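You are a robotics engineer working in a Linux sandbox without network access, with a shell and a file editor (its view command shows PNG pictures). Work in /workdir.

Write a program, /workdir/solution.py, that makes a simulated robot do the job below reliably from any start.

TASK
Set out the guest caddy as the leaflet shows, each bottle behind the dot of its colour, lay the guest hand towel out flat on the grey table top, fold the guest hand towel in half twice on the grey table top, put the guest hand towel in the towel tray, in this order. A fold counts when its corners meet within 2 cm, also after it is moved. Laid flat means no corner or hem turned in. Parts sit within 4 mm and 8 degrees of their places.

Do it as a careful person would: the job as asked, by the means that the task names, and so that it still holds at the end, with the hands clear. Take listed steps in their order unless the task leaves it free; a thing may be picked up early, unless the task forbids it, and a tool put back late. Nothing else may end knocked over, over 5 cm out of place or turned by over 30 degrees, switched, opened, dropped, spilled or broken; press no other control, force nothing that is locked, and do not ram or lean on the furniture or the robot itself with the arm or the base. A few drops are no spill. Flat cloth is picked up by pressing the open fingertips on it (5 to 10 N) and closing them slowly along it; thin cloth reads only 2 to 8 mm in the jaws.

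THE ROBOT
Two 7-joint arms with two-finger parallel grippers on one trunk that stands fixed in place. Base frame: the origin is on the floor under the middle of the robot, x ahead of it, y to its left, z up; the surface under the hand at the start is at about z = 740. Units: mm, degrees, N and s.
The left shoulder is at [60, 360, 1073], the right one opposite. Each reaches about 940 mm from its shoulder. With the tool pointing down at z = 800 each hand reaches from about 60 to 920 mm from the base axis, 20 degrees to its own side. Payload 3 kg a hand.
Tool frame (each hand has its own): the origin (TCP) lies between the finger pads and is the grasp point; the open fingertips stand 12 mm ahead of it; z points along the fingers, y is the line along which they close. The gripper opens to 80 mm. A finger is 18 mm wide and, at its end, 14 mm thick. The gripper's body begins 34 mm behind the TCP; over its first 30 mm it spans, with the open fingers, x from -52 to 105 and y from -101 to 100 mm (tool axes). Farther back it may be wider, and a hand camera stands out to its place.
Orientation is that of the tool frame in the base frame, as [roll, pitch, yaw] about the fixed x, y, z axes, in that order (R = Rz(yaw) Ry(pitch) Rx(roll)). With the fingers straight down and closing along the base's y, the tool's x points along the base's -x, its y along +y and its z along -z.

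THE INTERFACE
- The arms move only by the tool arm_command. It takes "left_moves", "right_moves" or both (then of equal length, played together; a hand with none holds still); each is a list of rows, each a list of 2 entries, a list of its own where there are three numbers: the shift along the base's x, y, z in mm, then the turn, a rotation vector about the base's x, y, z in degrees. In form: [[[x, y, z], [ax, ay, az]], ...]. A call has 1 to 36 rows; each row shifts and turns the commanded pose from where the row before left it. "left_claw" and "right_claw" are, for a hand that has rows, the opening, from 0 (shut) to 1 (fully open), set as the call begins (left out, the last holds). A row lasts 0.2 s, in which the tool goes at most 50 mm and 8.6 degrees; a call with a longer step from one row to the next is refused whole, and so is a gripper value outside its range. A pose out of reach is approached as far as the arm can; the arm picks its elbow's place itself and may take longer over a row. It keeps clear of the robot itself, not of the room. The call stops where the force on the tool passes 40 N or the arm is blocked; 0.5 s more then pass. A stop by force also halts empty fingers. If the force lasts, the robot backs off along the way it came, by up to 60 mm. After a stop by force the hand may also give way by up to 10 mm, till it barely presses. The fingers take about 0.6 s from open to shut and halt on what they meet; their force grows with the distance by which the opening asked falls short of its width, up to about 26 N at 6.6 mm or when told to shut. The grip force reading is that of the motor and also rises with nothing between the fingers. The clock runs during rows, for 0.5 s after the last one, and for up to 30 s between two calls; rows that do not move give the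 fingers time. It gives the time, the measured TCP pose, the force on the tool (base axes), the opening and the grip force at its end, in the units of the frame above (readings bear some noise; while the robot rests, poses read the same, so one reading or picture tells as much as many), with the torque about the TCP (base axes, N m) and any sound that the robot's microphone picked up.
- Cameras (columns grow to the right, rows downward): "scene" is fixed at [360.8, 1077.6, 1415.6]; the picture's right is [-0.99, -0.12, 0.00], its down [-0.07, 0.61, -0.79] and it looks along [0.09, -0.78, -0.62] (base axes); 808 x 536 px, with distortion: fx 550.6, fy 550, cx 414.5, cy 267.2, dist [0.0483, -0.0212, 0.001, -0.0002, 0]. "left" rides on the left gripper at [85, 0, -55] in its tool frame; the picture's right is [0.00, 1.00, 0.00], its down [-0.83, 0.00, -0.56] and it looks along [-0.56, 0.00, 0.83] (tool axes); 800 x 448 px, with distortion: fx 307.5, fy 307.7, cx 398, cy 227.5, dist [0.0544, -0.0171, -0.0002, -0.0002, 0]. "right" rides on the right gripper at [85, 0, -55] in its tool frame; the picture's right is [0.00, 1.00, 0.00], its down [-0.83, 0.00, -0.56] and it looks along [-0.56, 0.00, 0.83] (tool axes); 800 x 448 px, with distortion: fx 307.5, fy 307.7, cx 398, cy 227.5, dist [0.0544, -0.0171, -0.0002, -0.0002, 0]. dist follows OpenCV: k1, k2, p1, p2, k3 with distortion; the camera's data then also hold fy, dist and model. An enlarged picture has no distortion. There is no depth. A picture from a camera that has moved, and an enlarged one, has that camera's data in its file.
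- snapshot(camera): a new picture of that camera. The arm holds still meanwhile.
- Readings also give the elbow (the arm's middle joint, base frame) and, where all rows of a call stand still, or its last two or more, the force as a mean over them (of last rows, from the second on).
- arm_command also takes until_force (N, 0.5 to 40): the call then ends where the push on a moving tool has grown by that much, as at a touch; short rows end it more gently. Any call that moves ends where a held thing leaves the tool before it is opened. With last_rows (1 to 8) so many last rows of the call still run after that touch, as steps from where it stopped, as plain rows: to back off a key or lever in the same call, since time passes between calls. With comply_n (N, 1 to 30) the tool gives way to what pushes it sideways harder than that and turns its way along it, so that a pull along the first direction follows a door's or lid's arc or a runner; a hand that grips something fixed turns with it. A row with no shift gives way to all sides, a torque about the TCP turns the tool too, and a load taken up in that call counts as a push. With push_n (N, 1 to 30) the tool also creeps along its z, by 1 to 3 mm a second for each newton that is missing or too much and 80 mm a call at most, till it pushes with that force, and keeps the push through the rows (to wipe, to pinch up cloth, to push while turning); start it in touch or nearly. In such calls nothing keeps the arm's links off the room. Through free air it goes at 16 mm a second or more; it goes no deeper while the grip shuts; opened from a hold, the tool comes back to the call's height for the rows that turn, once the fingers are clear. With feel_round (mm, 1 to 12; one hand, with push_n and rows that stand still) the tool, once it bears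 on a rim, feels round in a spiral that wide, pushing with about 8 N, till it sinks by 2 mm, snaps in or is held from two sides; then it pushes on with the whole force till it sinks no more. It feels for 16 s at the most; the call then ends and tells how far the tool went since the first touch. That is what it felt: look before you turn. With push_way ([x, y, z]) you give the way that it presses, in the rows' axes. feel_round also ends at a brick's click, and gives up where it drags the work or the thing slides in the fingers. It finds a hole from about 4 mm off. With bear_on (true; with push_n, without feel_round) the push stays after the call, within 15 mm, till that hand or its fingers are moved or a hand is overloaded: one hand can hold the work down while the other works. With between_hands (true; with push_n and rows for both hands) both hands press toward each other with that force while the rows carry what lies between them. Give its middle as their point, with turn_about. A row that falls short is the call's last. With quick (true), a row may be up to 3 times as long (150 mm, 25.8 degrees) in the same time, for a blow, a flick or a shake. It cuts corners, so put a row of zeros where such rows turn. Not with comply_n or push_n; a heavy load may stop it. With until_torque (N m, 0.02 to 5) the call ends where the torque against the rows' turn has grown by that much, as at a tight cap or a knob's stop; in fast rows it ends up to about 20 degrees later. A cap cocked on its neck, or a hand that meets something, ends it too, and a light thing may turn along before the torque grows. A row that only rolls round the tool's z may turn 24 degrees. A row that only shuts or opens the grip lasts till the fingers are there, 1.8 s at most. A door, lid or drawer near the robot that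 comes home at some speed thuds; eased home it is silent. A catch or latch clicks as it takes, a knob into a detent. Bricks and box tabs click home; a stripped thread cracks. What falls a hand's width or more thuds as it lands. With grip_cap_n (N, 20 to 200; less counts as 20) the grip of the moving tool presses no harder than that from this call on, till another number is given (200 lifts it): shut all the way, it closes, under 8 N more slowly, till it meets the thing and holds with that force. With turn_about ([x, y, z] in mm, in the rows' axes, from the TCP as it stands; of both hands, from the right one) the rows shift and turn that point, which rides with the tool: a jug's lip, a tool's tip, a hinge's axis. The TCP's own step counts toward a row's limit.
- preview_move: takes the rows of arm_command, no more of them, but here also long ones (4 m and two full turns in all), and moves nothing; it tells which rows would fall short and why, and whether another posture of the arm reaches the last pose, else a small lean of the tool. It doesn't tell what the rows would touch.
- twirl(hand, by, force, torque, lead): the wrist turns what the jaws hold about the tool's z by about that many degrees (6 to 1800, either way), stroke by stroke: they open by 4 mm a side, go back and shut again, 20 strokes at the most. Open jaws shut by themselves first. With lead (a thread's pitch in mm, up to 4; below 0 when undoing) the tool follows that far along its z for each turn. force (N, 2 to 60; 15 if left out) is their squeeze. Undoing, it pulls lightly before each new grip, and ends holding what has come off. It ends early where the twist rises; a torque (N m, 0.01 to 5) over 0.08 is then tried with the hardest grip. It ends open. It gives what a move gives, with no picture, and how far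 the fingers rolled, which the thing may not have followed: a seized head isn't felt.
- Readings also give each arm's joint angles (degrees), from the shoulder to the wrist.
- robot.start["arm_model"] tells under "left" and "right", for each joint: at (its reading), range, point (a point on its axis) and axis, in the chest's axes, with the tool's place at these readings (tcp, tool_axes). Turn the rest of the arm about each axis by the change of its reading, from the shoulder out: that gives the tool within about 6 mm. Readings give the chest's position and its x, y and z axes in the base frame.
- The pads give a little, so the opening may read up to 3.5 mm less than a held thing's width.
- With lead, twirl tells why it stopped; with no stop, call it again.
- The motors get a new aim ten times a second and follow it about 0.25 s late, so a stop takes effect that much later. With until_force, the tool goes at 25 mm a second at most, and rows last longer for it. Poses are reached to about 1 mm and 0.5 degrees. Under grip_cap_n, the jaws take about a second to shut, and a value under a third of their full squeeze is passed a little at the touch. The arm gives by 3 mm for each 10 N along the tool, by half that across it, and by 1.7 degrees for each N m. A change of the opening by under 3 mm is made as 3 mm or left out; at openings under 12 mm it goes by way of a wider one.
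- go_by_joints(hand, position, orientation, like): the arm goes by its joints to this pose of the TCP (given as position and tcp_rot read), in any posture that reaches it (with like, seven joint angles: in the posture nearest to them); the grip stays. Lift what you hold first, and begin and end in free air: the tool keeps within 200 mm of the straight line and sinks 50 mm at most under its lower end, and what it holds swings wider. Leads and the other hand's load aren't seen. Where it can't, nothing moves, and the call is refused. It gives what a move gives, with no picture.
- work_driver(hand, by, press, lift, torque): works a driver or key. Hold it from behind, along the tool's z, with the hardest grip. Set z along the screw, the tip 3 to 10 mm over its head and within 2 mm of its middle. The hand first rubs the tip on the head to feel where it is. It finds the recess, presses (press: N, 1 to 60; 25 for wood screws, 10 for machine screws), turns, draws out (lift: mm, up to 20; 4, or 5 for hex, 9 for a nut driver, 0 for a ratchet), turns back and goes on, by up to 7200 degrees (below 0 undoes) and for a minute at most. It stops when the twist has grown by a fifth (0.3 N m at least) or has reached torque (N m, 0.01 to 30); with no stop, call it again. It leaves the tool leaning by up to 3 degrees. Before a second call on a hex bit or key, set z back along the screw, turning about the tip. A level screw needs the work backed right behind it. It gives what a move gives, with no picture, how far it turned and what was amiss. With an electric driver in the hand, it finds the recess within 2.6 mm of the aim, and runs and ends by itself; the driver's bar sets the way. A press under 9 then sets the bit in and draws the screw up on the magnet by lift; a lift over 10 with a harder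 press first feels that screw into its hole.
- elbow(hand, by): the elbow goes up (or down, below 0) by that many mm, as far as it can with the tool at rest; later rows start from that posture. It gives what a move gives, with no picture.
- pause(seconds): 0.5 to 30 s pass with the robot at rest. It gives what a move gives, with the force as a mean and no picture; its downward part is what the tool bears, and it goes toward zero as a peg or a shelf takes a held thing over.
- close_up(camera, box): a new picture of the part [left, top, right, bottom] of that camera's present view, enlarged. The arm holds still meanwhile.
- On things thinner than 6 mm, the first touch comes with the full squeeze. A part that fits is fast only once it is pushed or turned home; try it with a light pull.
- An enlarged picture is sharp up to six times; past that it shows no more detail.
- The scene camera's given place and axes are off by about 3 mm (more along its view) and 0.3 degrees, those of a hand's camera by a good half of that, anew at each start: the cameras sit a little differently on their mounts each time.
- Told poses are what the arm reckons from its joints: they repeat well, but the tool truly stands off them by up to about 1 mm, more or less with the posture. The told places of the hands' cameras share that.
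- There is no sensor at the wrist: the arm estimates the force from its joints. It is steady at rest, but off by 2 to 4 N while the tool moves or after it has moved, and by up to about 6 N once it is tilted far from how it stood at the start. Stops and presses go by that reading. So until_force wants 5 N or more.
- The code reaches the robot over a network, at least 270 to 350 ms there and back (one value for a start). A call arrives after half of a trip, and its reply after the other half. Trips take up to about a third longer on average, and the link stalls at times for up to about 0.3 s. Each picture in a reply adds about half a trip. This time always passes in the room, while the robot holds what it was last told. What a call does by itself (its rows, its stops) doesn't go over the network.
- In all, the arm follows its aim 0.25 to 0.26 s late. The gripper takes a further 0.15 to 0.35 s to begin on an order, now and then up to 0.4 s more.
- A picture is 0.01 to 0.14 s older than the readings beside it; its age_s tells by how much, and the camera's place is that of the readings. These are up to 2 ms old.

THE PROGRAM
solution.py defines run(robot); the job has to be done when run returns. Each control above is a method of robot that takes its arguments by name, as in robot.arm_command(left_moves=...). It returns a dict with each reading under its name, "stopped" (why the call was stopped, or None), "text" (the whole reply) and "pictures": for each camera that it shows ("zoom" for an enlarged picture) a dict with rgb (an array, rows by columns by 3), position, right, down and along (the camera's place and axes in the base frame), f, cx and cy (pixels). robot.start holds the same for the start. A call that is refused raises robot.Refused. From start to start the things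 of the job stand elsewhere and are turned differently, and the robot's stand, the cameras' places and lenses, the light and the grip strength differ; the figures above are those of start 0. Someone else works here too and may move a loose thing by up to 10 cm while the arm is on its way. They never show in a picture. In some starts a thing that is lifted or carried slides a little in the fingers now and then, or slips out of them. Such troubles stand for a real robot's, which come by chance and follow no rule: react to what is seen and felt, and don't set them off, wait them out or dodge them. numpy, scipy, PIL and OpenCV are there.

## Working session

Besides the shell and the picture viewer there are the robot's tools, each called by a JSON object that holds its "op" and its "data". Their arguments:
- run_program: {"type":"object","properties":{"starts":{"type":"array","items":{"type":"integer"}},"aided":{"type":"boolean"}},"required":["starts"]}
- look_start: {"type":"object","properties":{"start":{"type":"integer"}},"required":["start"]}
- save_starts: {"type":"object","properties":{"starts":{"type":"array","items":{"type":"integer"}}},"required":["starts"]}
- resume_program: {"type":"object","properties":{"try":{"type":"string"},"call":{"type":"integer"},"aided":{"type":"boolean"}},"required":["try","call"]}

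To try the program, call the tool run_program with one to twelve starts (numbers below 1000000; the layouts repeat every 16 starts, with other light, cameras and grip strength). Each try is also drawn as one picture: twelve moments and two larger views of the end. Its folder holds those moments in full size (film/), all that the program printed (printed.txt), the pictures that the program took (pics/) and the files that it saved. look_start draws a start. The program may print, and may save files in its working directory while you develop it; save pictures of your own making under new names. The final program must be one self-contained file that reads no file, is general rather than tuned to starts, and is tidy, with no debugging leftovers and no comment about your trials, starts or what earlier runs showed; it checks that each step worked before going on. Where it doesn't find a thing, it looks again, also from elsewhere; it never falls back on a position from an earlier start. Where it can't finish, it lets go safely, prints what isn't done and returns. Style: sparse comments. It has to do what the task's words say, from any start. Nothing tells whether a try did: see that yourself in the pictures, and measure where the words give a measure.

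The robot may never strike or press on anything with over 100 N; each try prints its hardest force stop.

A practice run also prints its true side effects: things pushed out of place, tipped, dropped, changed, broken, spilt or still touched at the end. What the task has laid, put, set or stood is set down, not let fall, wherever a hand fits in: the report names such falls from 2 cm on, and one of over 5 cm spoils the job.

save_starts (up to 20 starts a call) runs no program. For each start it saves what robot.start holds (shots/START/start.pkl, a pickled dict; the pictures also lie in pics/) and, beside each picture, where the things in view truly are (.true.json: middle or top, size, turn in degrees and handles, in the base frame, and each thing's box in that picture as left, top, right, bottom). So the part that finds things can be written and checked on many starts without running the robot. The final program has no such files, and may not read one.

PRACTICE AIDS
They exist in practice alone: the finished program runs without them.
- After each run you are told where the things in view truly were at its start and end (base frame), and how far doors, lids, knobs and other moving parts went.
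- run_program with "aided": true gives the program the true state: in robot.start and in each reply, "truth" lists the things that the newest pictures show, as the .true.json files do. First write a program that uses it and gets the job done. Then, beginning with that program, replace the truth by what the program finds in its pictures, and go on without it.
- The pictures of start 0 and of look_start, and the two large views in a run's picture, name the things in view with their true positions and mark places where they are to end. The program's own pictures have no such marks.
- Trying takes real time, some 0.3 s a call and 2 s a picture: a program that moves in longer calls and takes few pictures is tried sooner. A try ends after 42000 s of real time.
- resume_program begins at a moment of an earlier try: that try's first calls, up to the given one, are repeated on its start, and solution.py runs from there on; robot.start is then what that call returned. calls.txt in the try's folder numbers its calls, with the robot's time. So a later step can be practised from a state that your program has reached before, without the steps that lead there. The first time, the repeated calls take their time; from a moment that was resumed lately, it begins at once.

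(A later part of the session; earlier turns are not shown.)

```bash
cd /workdir; cat src/e_caddy.py
```

```text
# ---------------------------------------------------------------- the caddy

Plan = namedtuple("Plan", "cost hand pick place start goal")
HOVER, CARRY = 70.0, 125.0
NUDGES = [(0, 0), (0, 0), (0, 1), (0, -1), (1, 0.4), (-1, -0.4), (1, -0.8), (-1, 0.8)]
OUTLOOKS = [(-100, 0), (-60, -190), (-60, 190), (-220, 0), (-60, 450)]


class Caddy:
    def __init__(self, bench):
        self.bench, self.arms, self.eyes, self.parts = bench, bench.arms, bench.eyes, bench.parts
        self.brush, self.dish, self.soap = self.parts[4:]
        self.middle = bench.caddy[:2, 3].copy()

    def read_dots(self, view):
        hues = view.hue[view.index(view.pixels(carry(self.bench.caddy, DOTS)))]
        order = min(itertools.permutations(range(3)),
                    key=lambda order: sum(abs(wrap(hues[i] - COLOURS[c][0])) for i, c in zip(order, BOTTLE_COLOURS)))
        for part, i in zip(self.parts, order):
            part.seat = vec(BOTTLE_HOLE_X, DOTS[i][1], CADDY_FLOOR)

    def seat(self, part):
        return self.bench.caddy @ rigid(np.eye(3), part.seat)

    # ---- seeing

    def taller(self, part):
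        top = part.block(part.frame).top
        return [body for p in self.parts if p.frame is not None and p.block(p.frame).top > top + 12 for body in p.bodies()]

    def in_the_open(self, part, frame):
        """True if nothing but the table is known to be there for it to rest on."""
        return all(block.beside(carry(frame, part.outline())[:, :2]).min() > 5 for block in self.obstacles(part))

    def leeway(self, part, frame):
        return part.freedoms(frame, 8) if self.in_the_open(part, frame) else part.leeway(frame)

    def refit(self, part, view, close=False):
        view = view.without(self.taller(part))
        frame, score = fit(part.shape, part.frame, [view], part.freedoms(part.frame, 8), part.middle())
        if close and part.strayed and score < 0.5:
            guesses = [frame] + [frame @ rigid(turn(y=180), (0, 0, part.height))] * (part.round and not stands(frame))
            frame, score = max((fit(part.shape, guess, [view], self.leeway(part, guess), part.middle()) for guess in guesses),
                               key=lambda found: found[1])
        good = score > 0.38 and (part.shape.matches(view, frame) > 0.5 or close and score > 0.45)
        part.frame, part.strayed = frame if good else None, part.strayed or not good
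        return good

    def likely_spots(self):
        x, y = self.middle
        spots = lattice((self.bench.edge - 30, x + 130), (y - 350, y + 620), step=4)
        if self.bench.leaflet is None:
            return spots
        local = carry(np.linalg.inv(self.bench.leaflet), at_height(spots, TABLE))
        return spots[(local[:, 0] < 0) | (np.abs(local[:, 1]) > 260)]

    def detect(self, part, view):
        """Finds a part that is still as it was laid ready."""
        z, rotations = part.rests[-1 if part is self.brush else 0]
        found = search(part.shape, [view], self.likely_spots(), z, rotations, part.freedoms(rotations[0], 8)[:3])
        part.frame = next((frame for score, colour, frame in found if score > 0.45 and colour > 0.6), None)

    def recover(self, part, views):
        """Finds a part that may have fallen onto anything; that takes two views."""
        spots, best = self.likely_spots(), (0.3, None)
        printed = [] if self.bench.leaflet is None else [carry(self.bench.leaflet, LEAFLET_FACE)]
        plain = [view.without(printed) for view in views]
        colours = [probes[0][0] for probes in (part.shape.probes, part.shape.fallen)]
        shown = np.any([views[0].shows(colour, at_height(spots, TABLE + 30)) for colour in colours], 0)
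        spots = spots[cKDTree(spots[shown]).query(spots, distance_upper_bound=part.height + 30)[0] < math.inf]
        for lift, (z, rotations) in itertools.product((0, 10, 30), part.rests):
            for *_, frame in search(part.shape, views, spots, z + lift, rotations, on_table(6, 5), 0.6, 2):
                floating = self.in_the_open(part, frame) and carry(frame, part.outline())[:, 2].min() > TABLE + 4
                for about, roll in itertools.product((0, 180), (0, -100, 100)) if part is self.brush else [(0, 0)]:
                    rolled = frame @ rigid(turn(y=about) @ turn(z=roll), (0, 0, part.height * about / 180))
                    middle = carry(rolled, (0, 0, part.height / 2))
                    rolled, score = fit(part.shape, rolled, views, self.leeway(part, rolled), middle)
                    rating = score - 0.2 * floating
                    likeness = min(part.shape.matches(view, rolled) for view in (views if stands(rolled) else plain))
                    if score > 0.45 and rating > best[0] and likeness > 0.35:
                        best = rating, rolled
            if best[0] > 0.66 and self.in_the_open(part, best[1]):
                break
        part.frame = best[1]
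        if part.frame is not None:
            part.frame[2, 3] += max(0, TABLE - carry(part.frame, part.outline())[:, 2].min())

    def note_rest(self):
        frame = self.brush.frame
        if frame is not None and not stands(frame) and abs(frame[2, 3] - 757) < 3 and frame[2, 1] > 0.8:
            self.bench.rest = [Block(carry(frame, (0, 0, z)), TABLE + top, (half, 16), heading(frame[:, 2]))
                               for z, top, half in ((60, 6, 40), (27, 18, 7), (93, 18, 7))]

    def survey(self, wanted, view=None):
        """Brings the places of the loose parts up to date; looks from more places for the wanted one."""
        views = []
        for shift in OUTLOOKS:
            views.append(view or self.bench.look_at(self.middle + shift))
            view, loose = None, [part for part in self.parts if not part.home]
            if len(views) == 1:
                self.bench.spot_caddy(views[0])
                self.bench.spot_cloth(views[0])
                for part in loose:
                    if part.frame is not None and views[0].covers(carry(part.frame, spine(0, part.height))):
                        self.refit(part, views[0])
            for part in [part for part in loose if part.frame is None]:
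                if not part.strayed:
                    self.detect(part, views[-1])
                for earlier in views[:-1]:
                    if part.frame is None and (part is wanted or part.strayed and len(views) == 2):
                        self.recover(part, [earlier, views[-1]])
            if wanted.frame is not None and (len(views) > 1 or all(part.frame is not None for part in loose)):
                break
        self.note_rest()

    def is_home(self, part, view):
        self.bench.spot_caddy(view, part.bodies(self.seat(part)))
        seat = self.seat(part) @ upright((0, 0), -2 * (part is self.soap))
        freedoms, within = part.freedoms(seat, 4) + [slide((0, 0, 1), 2)], 4
        if part is self.dish:
            freedoms, within = on_table(3) + [slide((0, 0, 1), 3), pivot((1, 0, 0), 5), pivot((0, 1, 0), 8)], 6.5
        frame, score = fit(part.shape, seat, [view], freedoms, carry(seat, (0, 0, 8)))
        error = frame[:3, 3] - seat[:3, 3]
        part.home = score > 0.3 and norm(error[:2]) < within and abs(error[2]) < 5.5 and norm(frame[:2, 2]) < 0.06
        part.frame = seat if part.home else None
        return part.home

    def see_brush_in_hole(self, view):
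        """It may lean there."""
        seat = self.seat(self.brush)
        about = carry(seat, (0, 0, 13))
        frame, _ = fit(BRUSH, seat, [view], [pivot(axis, 7) for axis in np.eye(3)[:2]], about)
        frame, score = fit_brush(view, frame, about)
        return frame if score > 0.15 else None

    def still_home(self, part, view):
        frame, score = fit(part.shape, part.frame, [view.without(self.taller(part))], part.freedoms(part.frame, 4))
        return score > 0.2 and part.shape.matches(view, frame) > 0.25 and norm((frame - part.frame)[:2, 3]) < 7

    def look_over(self):
        """Notes the parts that no view shows in their places any more."""
        doubted = [part for part in self.parts if part.home and part is not self.brush
                   and not (part is self.dish and self.soap.home)]
        for shift in OUTLOOKS[:4]:
            if doubted:
                view = self.bench.look_at(self.bench.caddy[:2, 3] + shift, 400)
                self.bench.spot_caddy(view)
                doubted = [part for part in doubted if not self.still_home(part, view)]
        for part in doubted:
            part.frame, part.home, part.strayed = None, False, True
        if self.brush.home:
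            self.right_brush(1.35)

    # ---- planning

    def holds(self, hand, part, frame, grip, gap, blocks):
        """(cost, pose, frame) for each way to hold the part there with this grip."""
        found = []
        for angle in part.turns:
            turned = frame @ upright((0, 0), 0, angle)
            pose = pose_of(hand, turned @ grip)
            cost = strain(hand, pose) + strain(hand, moved(pose, z=HOVER)) + 0.05 * norm(pose[4:])
            if cost < math.inf and norm(pose[4:]) < 88:
                cost += crowding(pose, gap, blocks, [part.block(frame)])
                found.append((cost, pose, turned))
        return [hold for hold in found if hold[0] < math.inf]

    def options(self, part, start, goals, blocks):
        found = []
        for hand, (extra, grip) in itertools.product(HANDS, part.grips):
            picks = self.holds(hand, part, start, grip, part.spread, blocks)
            if not picks:
                continue
            places = [hold for goal in goals for hold in self.holds(hand, part, goal, grip, part.width + 9, blocks)]
            yaw = self.arms.pose(hand)[3]
            plans = [Plan(extra + first + second + 0.03 * abs(pick[3] - place[3]) + 0.02 * abs(pick[3] - yaw)
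                          + 30 * (hand == "left"), hand, pick, place, start, goal)
                     for first, pick, _ in picks for second, place, goal in places]
            found += sorted(plans, key=lambda plan: plan.cost)[:3]
        return sorted(found, key=lambda plan: plan.cost)

    def checked(self, plans):
        for plan in plans[:24]:
            hand, hover = plan.hand, moved(plan.pick, z=HOVER)
            self.bench.park(OTHER[hand])
            path = self.arms.route(hand, self.arms.pose(hand), hover, self.bench.headroom()) + [plan.pick]
            path += self.arms.route(hand, plan.pick, plan.place, max(plan.pick[2], plan.place[2]) + HOVER)
            if self.arms.can_follow({hand: path}):
                return plan
        return None

    def free_frames(self, part, seats, blocks):
        """Frames on the open table from which the part can be put into the caddy."""
        middle, edge = self.middle, self.bench.edge
        spots = lattice((edge + 80, middle[0] + 60), (middle[1] - 260, middle[1] + 360), step=30)
        room = np.min([block.beside(spots) for block in blocks], 0)
        ease = np.minimum(room, 75) - 0.3 * np.abs(norm(spots - SHOULDER["right"][:2], axis=1) - 520).clip(130)
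        frames, chosen = [], []
        for spot in spots[np.argsort(-ease)]:
            if len(chosen) < 6 and all(norm(spot - other) > 55 for other in chosen):
                chosen.append(spot)
                if part is self.brush:
                    frames += [self.squared(part, rigid(lying(a), vec(spot - 84 * way(a), TABLE + 5.7)), part.frame)
                               for a in range(0, 360, 30)]
                else:
                    frames += [upright(spot, TABLE, a) for a in range(0, 180, 180 if part.round else 45)]
        rated = []
        for frame in frames:
            points = carry(frame, part.outline())
            clear = min(*(points[:, :2].min(0) - (edge + 40, middle[1] - 300)), *(block.distance(points) for block in blocks))
            tried = any(norm((frame - old)[:3, 3]) < 45 and frame[:3, 2] @ old[:3, 2] > 0.9 for old in part.dead_ends)
            plans = self.options(part, frame, seats, blocks) if clear > 10 and not tried else []
            rated += [(plans[0].cost - min(clear, 25), frame, plans[:2])] if plans else []
        return list(itertools.islice((frame for _, frame, plans in sorted(rated, key=cost_of)[:20] if self.checked(plans)), 8))

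    def squared(self, part, frame, like):
        """The jaws roll a lying brush onto its back or its side, whichever is nearer."""
        if part is not self.brush or stands(frame):
            return frame
        return frame @ upright((0, 0), 0, 90 * np.clip(round(roll_of(like) / 90), -1, 1) - roll_of(frame))

    def seats(self, part):
        """Sets of goals, the better first: the brush can still be turned once it stands in its hole."""
        turned = [self.seat(part) @ upright((0, 0), 0, yaw) for yaw in range(0, 360, 90)]
        if part is not self.brush:
            return [turned[:1]]
        return [turned] if abs(part.frame[2, 0]) > 0.7 else [turned[:1], turned]

    def obstacles(self, part):
        return self.bench.blocks(part) + [Heap(self.bench.cloth, TABLE + 20, 9)]

    def plan(self, part):
        """A plan, and whether it ends in the caddy or on a better spot of the table."""
        start, blocks = self.squared(part, part.frame, part.frame), self.obstacles(part)
        for seats in self.seats(part):
            if plan := self.checked(self.options(part, start, seats, blocks)):
                return plan, True
            part.dead_ends.append(start)
            if plan := self.checked(self.options(part, start, self.free_frames(part, seats, blocks), blocks)):
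                return plan, False
        return None, False

    def carrying_height(self, part, hand, goal, held):
        """As low as leaves room under the part and round the hand all the way."""
        start, blocks = self.arms.pose(hand), self.obstacles(part)
        for height in max(start[2], goal[2] + part.rim + 22) + np.arange(0, CARRY, 20):
            path = [pose for pose in self.arms.route(hand, moved(start, z=height - start[2]), goal, height)
                    if pose[2] >= height]
            path = np.vstack([np.linspace(a, b, 10) for a, b in zip([moved(start, z=height - start[2])] + path, path)])
            points = np.vstack([carry(frame_of(pose) @ held, part.outline()) for pose in path]) - (0, 0, 14)
            if (min(block.distance(points) for block in blocks) > 6
                    and all(crowding(pose, part.width, blocks) < 10 for pose in path)):
                break
        return height

    # ---- handling

    def grasp(self, part, hand, pose):
        arms = self.arms
        arms.move(hand, moved(pose, z=45), moved(pose, z=45), moved(pose, z=45), gap=part.spread)
        arms.move(hand, pose, step=8, until_force=10)
        if arms.pose(hand)[2] < pose[2] + 3:
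            arms.settle(hand, pose)
            arms.hold([hand], gap=0, grip_cap_n=20)
            if self.holding(part, hand):
                return True
        self.let_go(hand)
        return False

    def pick(self, part, plan):
        self.arms.travel(plan.hand, moved(plan.pick, z=HOVER), self.bench.headroom(), gap=80)
        if not self.refit(part, self.eyes.look(plan.hand), close=True):
            return False
        if part.frame[:3, 2] @ plan.start[:3, 2] < 0:
            return False
        shift = self.squared(part, part.frame, plan.start) @ np.linalg.inv(plan.start)
        part.frame, part.strayed = None, True
        return self.grasp(part, plan.hand, pose_of(plan.hand, shift @ frame_of(plan.pick)))

    def holding(self, part, hand):
        return max(0.5 * part.width, part.width - 12) < self.arms.gap(hand) < part.width + 7

    def let_go(self, hand):
        self.arms.hold([hand], gap=max(self.arms.gap(hand), 0) + 9)
        pose = self.arms.pose(hand)
        if norm(pose[4:]) > 45:
            pose[:3] -= 32 * axes(pose)[:, 2]
        self.arms.move(hand, pose, moved(pose, z=85 - 0.5 * norm(pose[4:])), step=25)
        self.arms.hold([hand], gap=80)

    def gauge(self, part, hand, held, view):
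        """The part's frame in the tool's, as this picture shows it; None if it doesn't."""
        tool = self.arms.frame(hand)
        x, y, z = tool[:3, :3].T
        best = 0.22, None
        for slip, swing in ((0, 4), (0, 20), (12, 12), (22, 12))[:2 + 2 * (part.height > 50)]:
            freedoms = [slide(x, 4), slide(z, 7 if slip else 4), pivot(y, swing), slide(y, 1.5)]
            freedoms += [pivot(x, min(swing + 2, 8))] * (part in (self.dish, self.soap))
            frame, score = fit(part.shape, upright((0, 0), -slip) @ tool @ held, [view], freedoms, tool[:3, 3])
            if score > best[0] + 0.08:
                best = score, np.linalg.inv(tool) @ frame
            if score > 0.55:
                break
        return best[1]

    def gauge_brush(self, hand, held):
        """The held brush is seen end-on by its own hand's camera, so the other one looks at it."""
        arms, other = self.arms, OTHER[hand]
        shown = vec(540, 170 * SIDE[hand], 1040, -180 * SIDE[hand], 60, 0)
        if not arms.travel(hand, shown, 1020, step=40) and not self.holding(self.brush, hand):
            return None
        middle = carry(arms.frame(hand) @ held, (0, 0, 90))
        arms.travel(other, looking(middle, 370, 90 * SIDE[hand], 64), 1080)
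        seen = self.gauge(self.brush, hand, held, self.eyes.look(other))
        self.bench.park(other)
        if seen is None:
            return None
        slip = carry(held @ np.linalg.inv(seen), np.zeros(3))
        return rigid(seen[:3, :3], seen[:3, 3] + seen[:3, :3] @ held[:3, :3].T @ slip * (norm(slip) < 4.5))

    def aim(self, part, hand, held):
        """Looks at the held part and the caddy under it; gives the part's frame in the tool's."""
        view = self.eyes.look(hand)
        if part is not self.brush:
            held = self.gauge(part, hand, held, view)
        if held is not None:
            tool = self.arms.frame(hand)
            hidden = part.bodies(tool @ held)
            if part is self.brush:
                frame, score = fit(CADDY, self.bench.caddy, [view.without(hidden + self.bench.bodies())],
                                   [slide(vec(unit(tool[:2, 1]), 0), 4)])
                self.bench.caddy = frame if score > 0.3 else self.bench.caddy
            else:
                self.bench.spot_caddy(view, hidden)
        return held

    def lower(self, hand, pose, force=6):
        """Gives the height above the pose at which the hand came to a stop."""
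        self.arms.move(hand, moved(pose, z=-2), step=4, until_force=force)
        return self.arms.pose(hand)[2] - pose[2]

    def stir(self, hand, pose, rim):
        """Sinks in small circles, so that the part finds the way in by itself."""
        self.arms.move(hand, *[moved(pose, 1.7 * way(60 * k), rim + 2 - k / 5) for k in range(30)], until_force=9)

    def insert(self, part, plan, held):
        arms, hand = self.arms, plan.hand
        place = np.linalg.inv(self.bench.caddy) @ plan.goal
        if part is self.brush and not stands(plan.start):
            held = self.gauge_brush(hand, held)
        for attempt, nudge in enumerate([(0, 0)] * 2 + NUDGES):
            if held is not None and 0 < attempt < 4 and self.holding(part, hand):
                held = self.aim(part, hand, held)
            if held is None or not self.holding(part, hand):
                return False
            pose = pose_of(hand, self.bench.caddy @ place @ np.linalg.inv(held))
            pose = moved(pose, vec(nudge) * (1.0 if part is self.dish else 2.8))
            above = moved(pose, z=part.rim + (25, 14, 7)[min(attempt, 2)])
            if norm((arms.pose(hand) - pose)[:2]) > 15:
                height = self.carrying_height(part, hand, pose, held)
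                if not arms.travel(hand, moved(pose, z=height - pose[2]), height, step=30) or attempt:
                    continue
            if attempt == 0:
                continue
            arms.move(hand, moved(above, z=max(arms.pose(hand)[2] - above[2], 0)), above, above, step=30)
            arms.settle(hand, above)
            if attempt > 1:
                if part is self.dish:
                    self.stir(hand, pose, part.rim)
                short = self.lower(hand, pose)
                if 3 < short < part.rim - 6 or short > part.rim + 4:
                    short = self.lower(hand, pose, 9)
                if short < {self.soap: 6, self.dish: 3.5}.get(part, 9):
                    return True
                arms.move(hand, above)
        return False

    def set_down(self, part, hand, pose, held):
        for _ in range(2):
            height = self.carrying_height(part, hand, moved(pose, z=20), held)
            if self.arms.travel(hand, moved(pose, z=35), height, step=30) or not self.holding(part, hand):
                break
        if self.holding(part, hand):
            self.lower(hand, pose, 8)

    def right_brush(self, lenience=1.0):
        """Looks at the brush in its hole from above, and sets it straight by its head where it needs that."""
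        arms, brush = self.arms, self.brush
        hand = HANDS[int(self.seat(brush)[1, 3] < 60)]
        for tries in range(6):
            brush.frame = self.seat(brush)
            hover = eased({hand: vec(carry(brush.frame, (0, 0, 226)), -90 * SIDE[hand], 0, 0)})[hand]
            self.bench.park(OTHER[hand])
            arms.travel(hand, hover, self.bench.headroom(), gap=80)
            view = self.eyes.look(hand)
            self.bench.spot_caddy(view)
            brush.frame, seat = self.see_brush_in_hole(view), self.seat(brush)
            brush.home, brush.strayed = brush.frame is not None, True
            if not brush.home:
                break
            off = max(norm(carry(brush.frame - seat, (0, 4, 84))[:2]) / 3.2, abs(heading(seat[:3, :3].T @ brush.frame[:3, 0])) / 7.5)
            if off < lenience + 0.05 * tries:
                break
            plan = tries < 5 and self.checked(self.options(brush, brush.frame, [seat], self.obstacles(brush)))
            if plan and arms.travel(plan.hand, moved(plan.pick, z=HOVER)) and self.grasp(brush, plan.hand, plan.pick):
                arms.move(plan.hand, moved(plan.pick, z=2), moved(plan.place, z=2), step=5)
                arms.settle(plan.hand, plan.place)
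                self.let_go(plan.hand)

    def put_in(self, part):
        plan, direct = self.plan(part)
        if not plan and part.spread > part.width + 10:
            part.spread = part.width + 10
            plan, direct = self.plan(part)
        if not plan or not self.pick(part, plan):
            return plan is not None
        arms, hand = self.arms, plan.hand
        taken, held = arms.pose(hand), np.linalg.inv(frame_of(plan.place)) @ plan.goal
        arms.move(hand, moved(taken, z=25), step=12)
        done = direct and self.insert(part, plan, held)
        if not done and self.holding(part, hand):
            self.set_down(part, hand, taken if direct else plan.place, held)
        self.let_go(hand)
        if done and part is self.brush:
            self.right_brush()
        elif done and not self.is_home(part, self.eyes.look(hand)) and part is not self.dish:
            self.is_home(part, self.bench.look_at(self.seat(part)[:2, 3] - (30, 0), 340))
        return True

    def under_cloth(self):
        """True if the towel may lie on a missing part, or in the way to it."""
        cloth = Heap(self.bench.cloth, TABLE + 20, 9)
        return any(part.frame is None or cloth.beside(part.middle()[:2]) < 130 for part in self.parts if not part.home)

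    def missing(self):
        return [part.name for part in self.parts if not part.home]

    def set_out(self, view=None):
        """Goes through the parts as long as that gets further; gives the names of those that aren't in place."""
        for _ in range(4):
            before = self.missing()
            for part in self.parts:
                for _ in range(8):
                    if part.home or part is self.soap and not self.dish.home:
                        break
                    self.survey(part, view)
                    view = None
                    if part.frame is None or not self.put_in(part):
                        break
            if before and not self.missing():
                self.look_over()
            if self.missing() in (before, []):
                break
        return self.missing()
```

```bash
cd /workdir; wc -l src/*.py; cat src/e_caddy.py
```

```text
   321 src/a_base.py
   316 src/b_sight.py
   203 src/c_things.py
   145 src/d_bench.py
   454 src/e_caddy.py
   137 src/f_outline.py
   817 src/g_towel.py
    28 src/h_main.py
  2421 total
# ---------------------------------------------------------------- the caddy

Plan = namedtuple("Plan", "cost hand pick place start goal")
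HOVER, CARRY = 70.0, 125.0
NUDGES = [(0, 0), (0, 0), (0, 1), (0, -1), (1, 0.4), (-1, -0.4), (1, -0.8), (-1, 0.8)]
OUTLOOKS = [(-100, 0), (-60, -190), (-60, 190), (-220, 0), (-60, 450)]


class Caddy:
    def __init__(self, bench):
        self.bench, self.arms, self.eyes, self.parts = bench, bench.arms, bench.eyes, bench.parts
        self.brush, self.dish, self.soap = self.parts[4:]
        self.middle = bench.caddy[:2, 3].copy()

    def read_dots(self, view):
        hues = view.hue[view.index(view.pixels(carry(self.bench.caddy, DOTS)))]
        order = min(itertools.permutations(range(3)),
                    key=lambda order: sum(abs(wrap(hues[i] - COLOURS[c][0])) for i, c in zip(order, BOTTLE_COLOURS)))
        for part, i in zip(self.parts, order):
            part.seat = vec(BOTTLE_HOLE_X, DOTS[i][1], CADDY_FLOOR)

    def seat(self, part):
        return self.bench.caddy @ rigid(np.eye(3), part.seat)

    # ---- seeing

    def taller(self, part):
        top = part.block(part.frame).top
        return [body for p in self.parts if p.frame is not None and p.block(p.frame).top > top + 12 for body in p.bodies()]

    def in_the_open(self, part, frame):
        """True if nothing but the table is known to be there for it to rest on."""
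        return all(block.beside(carry(frame, part.outline())[:, :2]).min() > 5 for block in self.obstacles(part))

    def leeway(self, part, frame):
        return part.freedoms(frame, 8) if self.in_the_open(part, frame) else part.leeway(frame)

    def refit(self, part, view, close=False):
        view = view.without(self.taller(part))
        frame, score = fit(part.shape, part.frame, [view], part.freedoms(part.frame, 8), part.middle())
        if close and part.strayed and score < 0.5:
            guesses = [frame] + [frame @ rigid(turn(y=180), (0, 0, part.height))] * (part.round and not stands(frame))
            frame, score = max((fit(part.shape, guess, [view], self.leeway(part, guess), part.middle()) for guess in guesses),
                               key=lambda found: found[1])
        good = score > 0.38 and (part.shape.matches(view, frame) > 0.5 or close and score > 0.45)
        part.frame, part.strayed = frame if good else None, part.strayed or not good
        return good

    def likely_spots(self):
        x, y = self.middle
        spots = lattice((self.bench.edge - 30, x + 130), (y - 350, y + 620), step=4)
        if self.bench.leaflet is None:
            return spots
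        local = carry(np.linalg.inv(self.bench.leaflet), at_height(spots, TABLE))
        return spots[(local[:, 0] < 0) | (np.abs(local[:, 1]) > 260)]

    def detect(self, part, view):
        """Finds a part that is still as it was laid ready."""
        z, rotations = part.rests[-1 if part is self.brush else 0]
        found = search(part.shape, [view], self.likely_spots(), z, rotations, part.freedoms(rotations[0], 8)[:3])
        part.frame = next((frame for score, colour, frame in found if score > 0.45 and colour > 0.6), None)

    def recover(self, part, views):
        """Finds a part that may have fallen onto anything; that takes two views."""
        spots, best = self.likely_spots(), (0.3, None)
        printed = [] if self.bench.leaflet is None else [carry(self.bench.leaflet, LEAFLET_FACE)]
        plain = [view.without(printed) for view in views]
        colours = [probes[0][0] for probes in (part.shape.probes, part.shape.fallen)]
        shown = np.any([views[0].shows(colour, at_height(spots, TABLE + 30)) for colour in colours], 0)
        spots = spots[cKDTree(spots[shown]).query(spots, distance_upper_bound=part.height + 30)[0] < math.inf]
        for lift, (z, rotations) in itertools.product((0, 10, 30), part.rests):
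            for *_, frame in search(part.shape, views, spots, z + lift, rotations, on_table(6, 5), 0.6, 2):
                floating = self.in_the_open(part, frame) and carry(frame, part.outline())[:, 2].min() > TABLE + 4
                for about, roll in itertools.product((0, 180), (0, -100, 100)) if part is self.brush else [(0, 0)]:
                    rolled = frame @ rigid(turn(y=about) @ turn(z=roll), (0, 0, part.height * about / 180))
                    middle = carry(rolled, (0, 0, part.height / 2))
                    rolled, score = fit(part.shape, rolled, views, self.leeway(part, rolled), middle)
                    rating = score - 0.2 * floating
                    likeness = min(part.shape.matches(view, rolled) for view in (views if stands(rolled) else plain))
                    if score > 0.45 and rating > best[0] and likeness > 0.35:
                        best = rating, rolled
            if best[0] > 0.66 and self.in_the_open(part, best[1]):
                break
        part.frame = best[1]
        if part.frame is not None:
            part.frame[2, 3] += max(0, TABLE - carry(part.frame, part.outline())[:, 2].min())

    def note_rest(self):
        frame = self.brush.frame
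        if frame is not None and not stands(frame) and abs(frame[2, 3] - 757) < 3 and frame[2, 1] > 0.8:
            self.bench.rest = [Block(carry(frame, (0, 0, z)), TABLE + top, (half, 16), heading(frame[:, 2]))
                               for z, top, half in ((60, 6, 40), (27, 18, 7), (93, 18, 7))]

    def survey(self, wanted, view=None):
        """Brings the places of the loose parts up to date; looks from more places for the wanted one."""
        views = []
        for shift in OUTLOOKS:
            views.append(view or self.bench.look_at(self.middle + shift))
            view, loose = None, [part for part in self.parts if not part.home]
            if len(views) == 1:
                self.bench.spot_caddy(views[0])
                self.bench.spot_cloth(views[0])
                for part in loose:
                    if part.frame is not None and views[0].covers(carry(part.frame, spine(0, part.height))):
                        self.refit(part, views[0])
            for part in [part for part in loose if part.frame is None]:
                if not part.strayed:
                    self.detect(part, views[-1])
                for earlier in views[:-1]:
                    if part.frame is None and (part is wanted or part.strayed and len(views) == 2):
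                        self.recover(part, [earlier, views[-1]])
            if wanted.frame is not None and (len(views) > 1 or all(part.frame is not None for part in loose)):
                break
        self.note_rest()

    def is_home(self, part, view):
        self.bench.spot_caddy(view, part.bodies(self.seat(part)))
        seat = self.seat(part) @ upright((0, 0), -2 * (part is self.soap))
        freedoms, within = part.freedoms(seat, 4) + [slide((0, 0, 1), 2)], 4
        if part is self.dish:
            freedoms, within = on_table(3) + [slide((0, 0, 1), 3), pivot((1, 0, 0), 5), pivot((0, 1, 0), 8)], 6.5
        frame, score = fit(part.shape, seat, [view], freedoms, carry(seat, (0, 0, 8)))
        error = frame[:3, 3] - seat[:3, 3]
        part.home = score > 0.3 and norm(error[:2]) < within and abs(error[2]) < 5.5 and norm(frame[:2, 2]) < 0.06
        part.frame = seat if part.home else None
        return part.home

    def see_brush_in_hole(self, view):
        """It may lean there."""
        seat = self.seat(self.brush)
        about = carry(seat, (0, 0, 13))
        frame, _ = fit(BRUSH, seat, [view], [pivot(axis, 7) for axis in np.eye(3)[:2]], about)
        frame, score = fit_brush(view, frame, about)
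        return frame if score > 0.15 else None

    def still_home(self, part, view):
        frame, score = fit(part.shape, part.frame, [view.without(self.taller(part))], part.freedoms(part.frame, 4))
        return score > 0.2 and part.shape.matches(view, frame) > 0.25 and norm((frame - part.frame)[:2, 3]) < 7

    def look_over(self):
        """Notes the parts that no view shows in their places any more."""
        doubted = [part for part in self.parts if part.home and part is not self.brush
                   and not (part is self.dish and self.soap.home)]
        for shift in OUTLOOKS[:4]:
            if doubted:
                view = self.bench.look_at(self.bench.caddy[:2, 3] + shift, 400)
                self.bench.spot_caddy(view)
                doubted = [part for part in doubted if not self.still_home(part, view)]
        for part in doubted:
            part.frame, part.home, part.strayed = None, False, True
        if self.brush.home:
            self.right_brush(1.35)

    # ---- planning

    def holds(self, hand, part, frame, grip, gap, blocks):
        """(cost, pose, frame) for each way to hold the part there with this grip."""
        found = []
        for angle in part.turns:
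            turned = frame @ upright((0, 0), 0, angle)
            pose = pose_of(hand, turned @ grip)
            cost = strain(hand, pose) + strain(hand, moved(pose, z=HOVER)) + 0.05 * norm(pose[4:])
            if cost < math.inf and norm(pose[4:]) < 88:
                cost += crowding(pose, gap, blocks, [part.block(frame)])
                found.append((cost, pose, turned))
        return [hold for hold in found if hold[0] < math.inf]

    def options(self, part, start, goals, blocks):
        found = []
        for hand, (extra, grip) in itertools.product(HANDS, part.grips):
            picks = self.holds(hand, part, start, grip, part.spread, blocks)
            if not picks:
                continue
            places = [hold for goal in goals for hold in self.holds(hand, part, goal, grip, part.width + 9, blocks)]
            yaw = self.arms.pose(hand)[3]
            plans = [Plan(extra + first + second + 0.03 * abs(pick[3] - place[3]) + 0.02 * abs(pick[3] - yaw)
                          + 30 * (hand == "left"), hand, pick, place, start, goal)
                     for first, pick, _ in picks for second, place, goal in places]
            found += sorted(plans, key=lambda plan: plan.cost)[:3]
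        return sorted(found, key=lambda plan: plan.cost)

    def checked(self, plans):
        for plan in plans[:24]:
            hand, hover = plan.hand, moved(plan.pick, z=HOVER)
            self.bench.park(OTHER[hand])
            path = self.arms.route(hand, self.arms.pose(hand), hover, self.bench.headroom()) + [plan.pick]
            path += self.arms.route(hand, plan.pick, plan.place, max(plan.pick[2], plan.place[2]) + HOVER)
            if self.arms.can_follow({hand: path}):
                return plan
        return None

    def free_frames(self, part, seats, blocks):
        """Frames on the open table from which the part can be put into the caddy."""
        middle, edge = self.middle, self.bench.edge
        spots = lattice((edge + 80, middle[0] + 60), (middle[1] - 260, middle[1] + 360), step=30)
        room = np.min([block.beside(spots) for block in blocks], 0)
        ease = np.minimum(room, 75) - 0.3 * np.abs(norm(spots - SHOULDER["right"][:2], axis=1) - 520).clip(130)
        frames, chosen = [], []
        for spot in spots[np.argsort(-ease)]:
            if len(chosen) < 6 and all(norm(spot - other) > 55 for other in chosen):
                chosen.append(spot)
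                if part is self.brush:
                    frames += [self.squared(part, rigid(lying(a), vec(spot - 84 * way(a), TABLE + 5.7)), part.frame)
                               for a in range(0, 360, 30)]
                else:
                    frames += [upright(spot, TABLE, a) for a in range(0, 180, 180 if part.round else 45)]
        rated = []
        for frame in frames:
            points = carry(frame, part.outline())
            clear = min(*(points[:, :2].min(0) - (edge + 40, middle[1] - 300)), *(block.distance(points) for block in blocks))
            tried = any(norm((frame - old)[:3, 3]) < 45 and frame[:3, 2] @ old[:3, 2] > 0.9 for old in part.dead_ends)
            plans = self.options(part, frame, seats, blocks) if clear > 10 and not tried else []
            rated += [(plans[0].cost - min(clear, 25), frame, plans[:2])] if plans else []
        return list(itertools.islice((frame for _, frame, plans in sorted(rated, key=cost_of)[:20] if self.checked(plans)), 8))

    def squared(self, part, frame, like):
        """The jaws roll a lying brush onto its back or its side, whichever is nearer."""
        if part is not self.brush or stands(frame):
            return frame
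        return frame @ upright((0, 0), 0, 90 * np.clip(round(roll_of(like) / 90), -1, 1) - roll_of(frame))

    def seats(self, part):
        """Sets of goals, the better first: the brush can still be turned once it stands in its hole."""
        turned = [self.seat(part) @ upright((0, 0), 0, yaw) for yaw in range(0, 360, 90)]
        if part is not self.brush:
            return [turned[:1]]
        return [turned] if abs(part.frame[2, 0]) > 0.7 else [turned[:1], turned]

    def obstacles(self, part):
        return self.bench.blocks(part) + [Heap(self.bench.cloth, TABLE + 20, 9)]

    def plan(self, part):
        """A plan, and whether it ends in the caddy or on a better spot of the table."""
        start, blocks = self.squared(part, part.frame, part.frame), self.obstacles(part)
        for seats in self.seats(part):
            if plan := self.checked(self.options(part, start, seats, blocks)):
                return plan, True
            part.dead_ends.append(start)
            if plan := self.checked(self.options(part, start, self.free_frames(part, seats, blocks), blocks)):
                return plan, False
        return None, False

    def carrying_height(self, part, hand, goal, held):
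        """As low as leaves room under the part and round the hand all the way."""
        start, blocks = self.arms.pose(hand), self.obstacles(part)
        for height in max(start[2], goal[2] + part.rim + 22) + np.arange(0, CARRY, 20):
            path = [pose for pose in self.arms.route(hand, moved(start, z=height - start[2]), goal, height)
                    if pose[2] >= height]
            path = np.vstack([np.linspace(a, b, 10) for a, b in zip([moved(start, z=height - start[2])] + path, path)])
            points = np.vstack([carry(frame_of(pose) @ held, part.outline()) for pose in path]) - (0, 0, 14)
            if (min(block.distance(points) for block in blocks) > 6
                    and all(crowding(pose, part.width, blocks) < 10 for pose in path)):
                break
        return height

    # ---- handling

    def grasp(self, part, hand, pose):
        arms = self.arms
        arms.move(hand, moved(pose, z=45), moved(pose, z=45), moved(pose, z=45), gap=part.spread)
        arms.move(hand, pose, step=8, until_force=10)
        if arms.pose(hand)[2] < pose[2] + 3:
            arms.settle(hand, pose)
            arms.hold([hand], gap=0, grip_cap_n=20)
            if self.holding(part, hand):
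                return True
        self.let_go(hand)
        return False

    def pick(self, part, plan):
        self.arms.travel(plan.hand, moved(plan.pick, z=HOVER), self.bench.headroom(), gap=80)
        if not self.refit(part, self.eyes.look(plan.hand), close=True):
            return False
        if part.frame[:3, 2] @ plan.start[:3, 2] < 0:
            return False
        shift = self.squared(part, part.frame, plan.start) @ np.linalg.inv(plan.start)
        part.frame, part.strayed = None, True
        return self.grasp(part, plan.hand, pose_of(plan.hand, shift @ frame_of(plan.pick)))

    def holding(self, part, hand):
        return max(0.5 * part.width, part.width - 12) < self.arms.gap(hand) < part.width + 7

    def let_go(self, hand):
        self.arms.hold([hand], gap=max(self.arms.gap(hand), 0) + 9)
        pose = self.arms.pose(hand)
        if norm(pose[4:]) > 45:
            pose[:3] -= 32 * axes(pose)[:, 2]
        self.arms.move(hand, pose, moved(pose, z=85 - 0.5 * norm(pose[4:])), step=25)
        self.arms.hold([hand], gap=80)

    def gauge(self, part, hand, held, view):
        """The part's frame in the tool's, as this picture shows it; None if it doesn't."""
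        tool = self.arms.frame(hand)
        x, y, z = tool[:3, :3].T
        best = 0.22, None
        for slip, swing in ((0, 4), (0, 20), (12, 12), (22, 12))[:2 + 2 * (part.height > 50)]:
            freedoms = [slide(x, 4), slide(z, 7 if slip else 4), pivot(y, swing), slide(y, 1.5)]
            freedoms += [pivot(x, min(swing + 2, 8))] * (part in (self.dish, self.soap))
            frame, score = fit(part.shape, upright((0, 0), -slip) @ tool @ held, [view], freedoms, tool[:3, 3])
            if score > best[0] + 0.08:
                best = score, np.linalg.inv(tool) @ frame
            if score > 0.55:
                break
        return best[1]

    def gauge_brush(self, hand, held):
        """The held brush is seen end-on by its own hand's camera, so the other one looks at it."""
        arms, other = self.arms, OTHER[hand]
        shown = vec(540, 170 * SIDE[hand], 1040, -180 * SIDE[hand], 60, 0)
        if not arms.travel(hand, shown, 1020, step=40) and not self.holding(self.brush, hand):
            return None
        middle = carry(arms.frame(hand) @ held, (0, 0, 90))
        arms.travel(other, looking(middle, 370, 90 * SIDE[hand], 64), 1080)
        seen = self.gauge(self.brush, hand, held, self.eyes.look(other))
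        self.bench.park(other)
        if seen is None:
            return None
        slip = carry(held @ np.linalg.inv(seen), np.zeros(3))
        return rigid(seen[:3, :3], seen[:3, 3] + seen[:3, :3] @ held[:3, :3].T @ slip * (norm(slip) < 4.5))

    def aim(self, part, hand, held):
        """Looks at the held part and the caddy under it; gives the part's frame in the tool's."""
        view = self.eyes.look(hand)
        if part is not self.brush:
            held = self.gauge(part, hand, held, view)
        if held is not None:
            tool = self.arms.frame(hand)
            hidden = part.bodies(tool @ held)
            if part is self.brush:
                frame, score = fit(CADDY, self.bench.caddy, [view.without(hidden + self.bench.bodies())],
                                   [slide(vec(unit(tool[:2, 1]), 0), 4)])
                self.bench.caddy = frame if score > 0.3 else self.bench.caddy
            else:
                self.bench.spot_caddy(view, hidden)
        return held

    def lower(self, hand, pose, force=6):
        """Gives the height above the pose at which the hand came to a stop."""
        self.arms.move(hand, moved(pose, z=-2), step=4, until_force=force)
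        return self.arms.pose(hand)[2] - pose[2]

    def stir(self, hand, pose, rim):
        """Sinks in small circles, so that the part finds the way in by itself."""
        self.arms.move(hand, *[moved(pose, 1.7 * way(60 * k), rim + 2 - k / 5) for k in range(30)], until_force=9)

    def insert(self, part, plan, held):
        arms, hand = self.arms, plan.hand
        place = np.linalg.inv(self.bench.caddy) @ plan.goal
        if part is self.brush and not stands(plan.start):
            held = self.gauge_brush(hand, held)
        for attempt, nudge in enumerate([(0, 0)] * 2 + NUDGES):
            if held is not None and 0 < attempt < 4 and self.holding(part, hand):
                held = self.aim(part, hand, held)
            if held is None or not self.holding(part, hand):
                return False
            pose = pose_of(hand, self.bench.caddy @ place @ np.linalg.inv(held))
            pose = moved(pose, vec(nudge) * (1.0 if part is self.dish else 2.8))
            above = moved(pose, z=part.rim + (25, 14, 7)[min(attempt, 2)])
            if norm((arms.pose(hand) - pose)[:2]) > 15:
                height = self.carrying_height(part, hand, pose, held)
                if not arms.travel(hand, moved(pose, z=height - pose[2]), height, step=30) or attempt:
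                    continue
            if attempt == 0:
                continue
            arms.move(hand, moved(above, z=max(arms.pose(hand)[2] - above[2], 0)), above, above, step=30)
            arms.settle(hand, above)
            if attempt > 1:
                if part is self.dish:
                    self.stir(hand, pose, part.rim)
                short = self.lower(hand, pose)
                if 3 < short < part.rim - 6 or short > part.rim + 4:
                    short = self.lower(hand, pose, 9)
                if short < {self.soap: 6, self.dish: 3.5}.get(part, 9):
                    return True
                arms.move(hand, above)
        return False

    def set_down(self, part, hand, pose, held):
        for _ in range(2):
            height = self.carrying_height(part, hand, moved(pose, z=20), held)
            if self.arms.travel(hand, moved(pose, z=35), height, step=30) or not self.holding(part, hand):
                break
        if self.holding(part, hand):
            self.lower(hand, pose, 8)

    def right_brush(self, lenience=1.0):
        """Looks at the brush in its hole from above, and sets it straight by its head where it needs that."""
        arms, brush = self.arms, self.brush
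        hand = HANDS[int(self.seat(brush)[1, 3] < 60)]
        for tries in range(6):
            brush.frame = self.seat(brush)
            hover = eased({hand: vec(carry(brush.frame, (0, 0, 226)), -90 * SIDE[hand], 0, 0)})[hand]
            self.bench.park(OTHER[hand])
            arms.travel(hand, hover, self.bench.headroom(), gap=80)
            view = self.eyes.look(hand)
            self.bench.spot_caddy(view)
            brush.frame, seat = self.see_brush_in_hole(view), self.seat(brush)
            brush.home, brush.strayed = brush.frame is not None, True
            if not brush.home:
                break
            off = max(norm(carry(brush.frame - seat, (0, 4, 84))[:2]) / 3.2, abs(heading(seat[:3, :3].T @ brush.frame[:3, 0])) / 7.5)
            if off < lenience + 0.05 * tries:
                break
            plan = tries < 5 and self.checked(self.options(brush, brush.frame, [seat], self.obstacles(brush)))
            if plan and arms.travel(plan.hand, moved(plan.pick, z=HOVER)) and self.grasp(brush, plan.hand, plan.pick):
                arms.move(plan.hand, moved(plan.pick, z=2), moved(plan.place, z=2), step=5)
                arms.settle(plan.hand, plan.place)
                self.let_go(plan.hand)

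    def put_in(self, part):
        plan, direct = self.plan(part)
        if not plan and part.spread > part.width + 10:
            part.spread = part.width + 10
            plan, direct = self.plan(part)
        if not plan or not self.pick(part, plan):
            return plan is not None
        arms, hand = self.arms, plan.hand
        taken, held = arms.pose(hand), np.linalg.inv(frame_of(plan.place)) @ plan.goal
        arms.move(hand, moved(taken, z=25), step=12)
        done = direct and self.insert(part, plan, held)
        if not done and self.holding(part, hand):
            self.set_down(part, hand, taken if direct else plan.place, held)
        self.let_go(hand)
        if done and part is self.brush:
            self.right_brush()
        elif done and not self.is_home(part, self.eyes.look(hand)) and part is not self.dish:
            self.is_home(part, self.bench.look_at(self.seat(part)[:2, 3] - (30, 0), 340))
        return True

    def under_cloth(self):
        """True if the towel may lie on a missing part, or in the way to it."""
        cloth = Heap(self.bench.cloth, TABLE + 20, 9)
        return any(part.frame is None or cloth.beside(part.middle()[:2]) < 130 for part in self.parts if not part.home)

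    def missing(self):
        return [part.name for part in self.parts if not part.home]

    def set_out(self, view=None):
        """Goes through the parts as long as that gets further; gives the names of those that aren't in place."""
        for _ in range(4):
            before = self.missing()
            for part in self.parts:
                for _ in range(8):
                    if part.home or part is self.soap and not self.dish.home:
                        break
                    self.survey(part, view)
                    view = None
                    if part.frame is None or not self.put_in(part):
                        break
            if before and not self.missing():
                self.look_over()
            if self.missing() in (before, []):
                break
        return self.missing()
```

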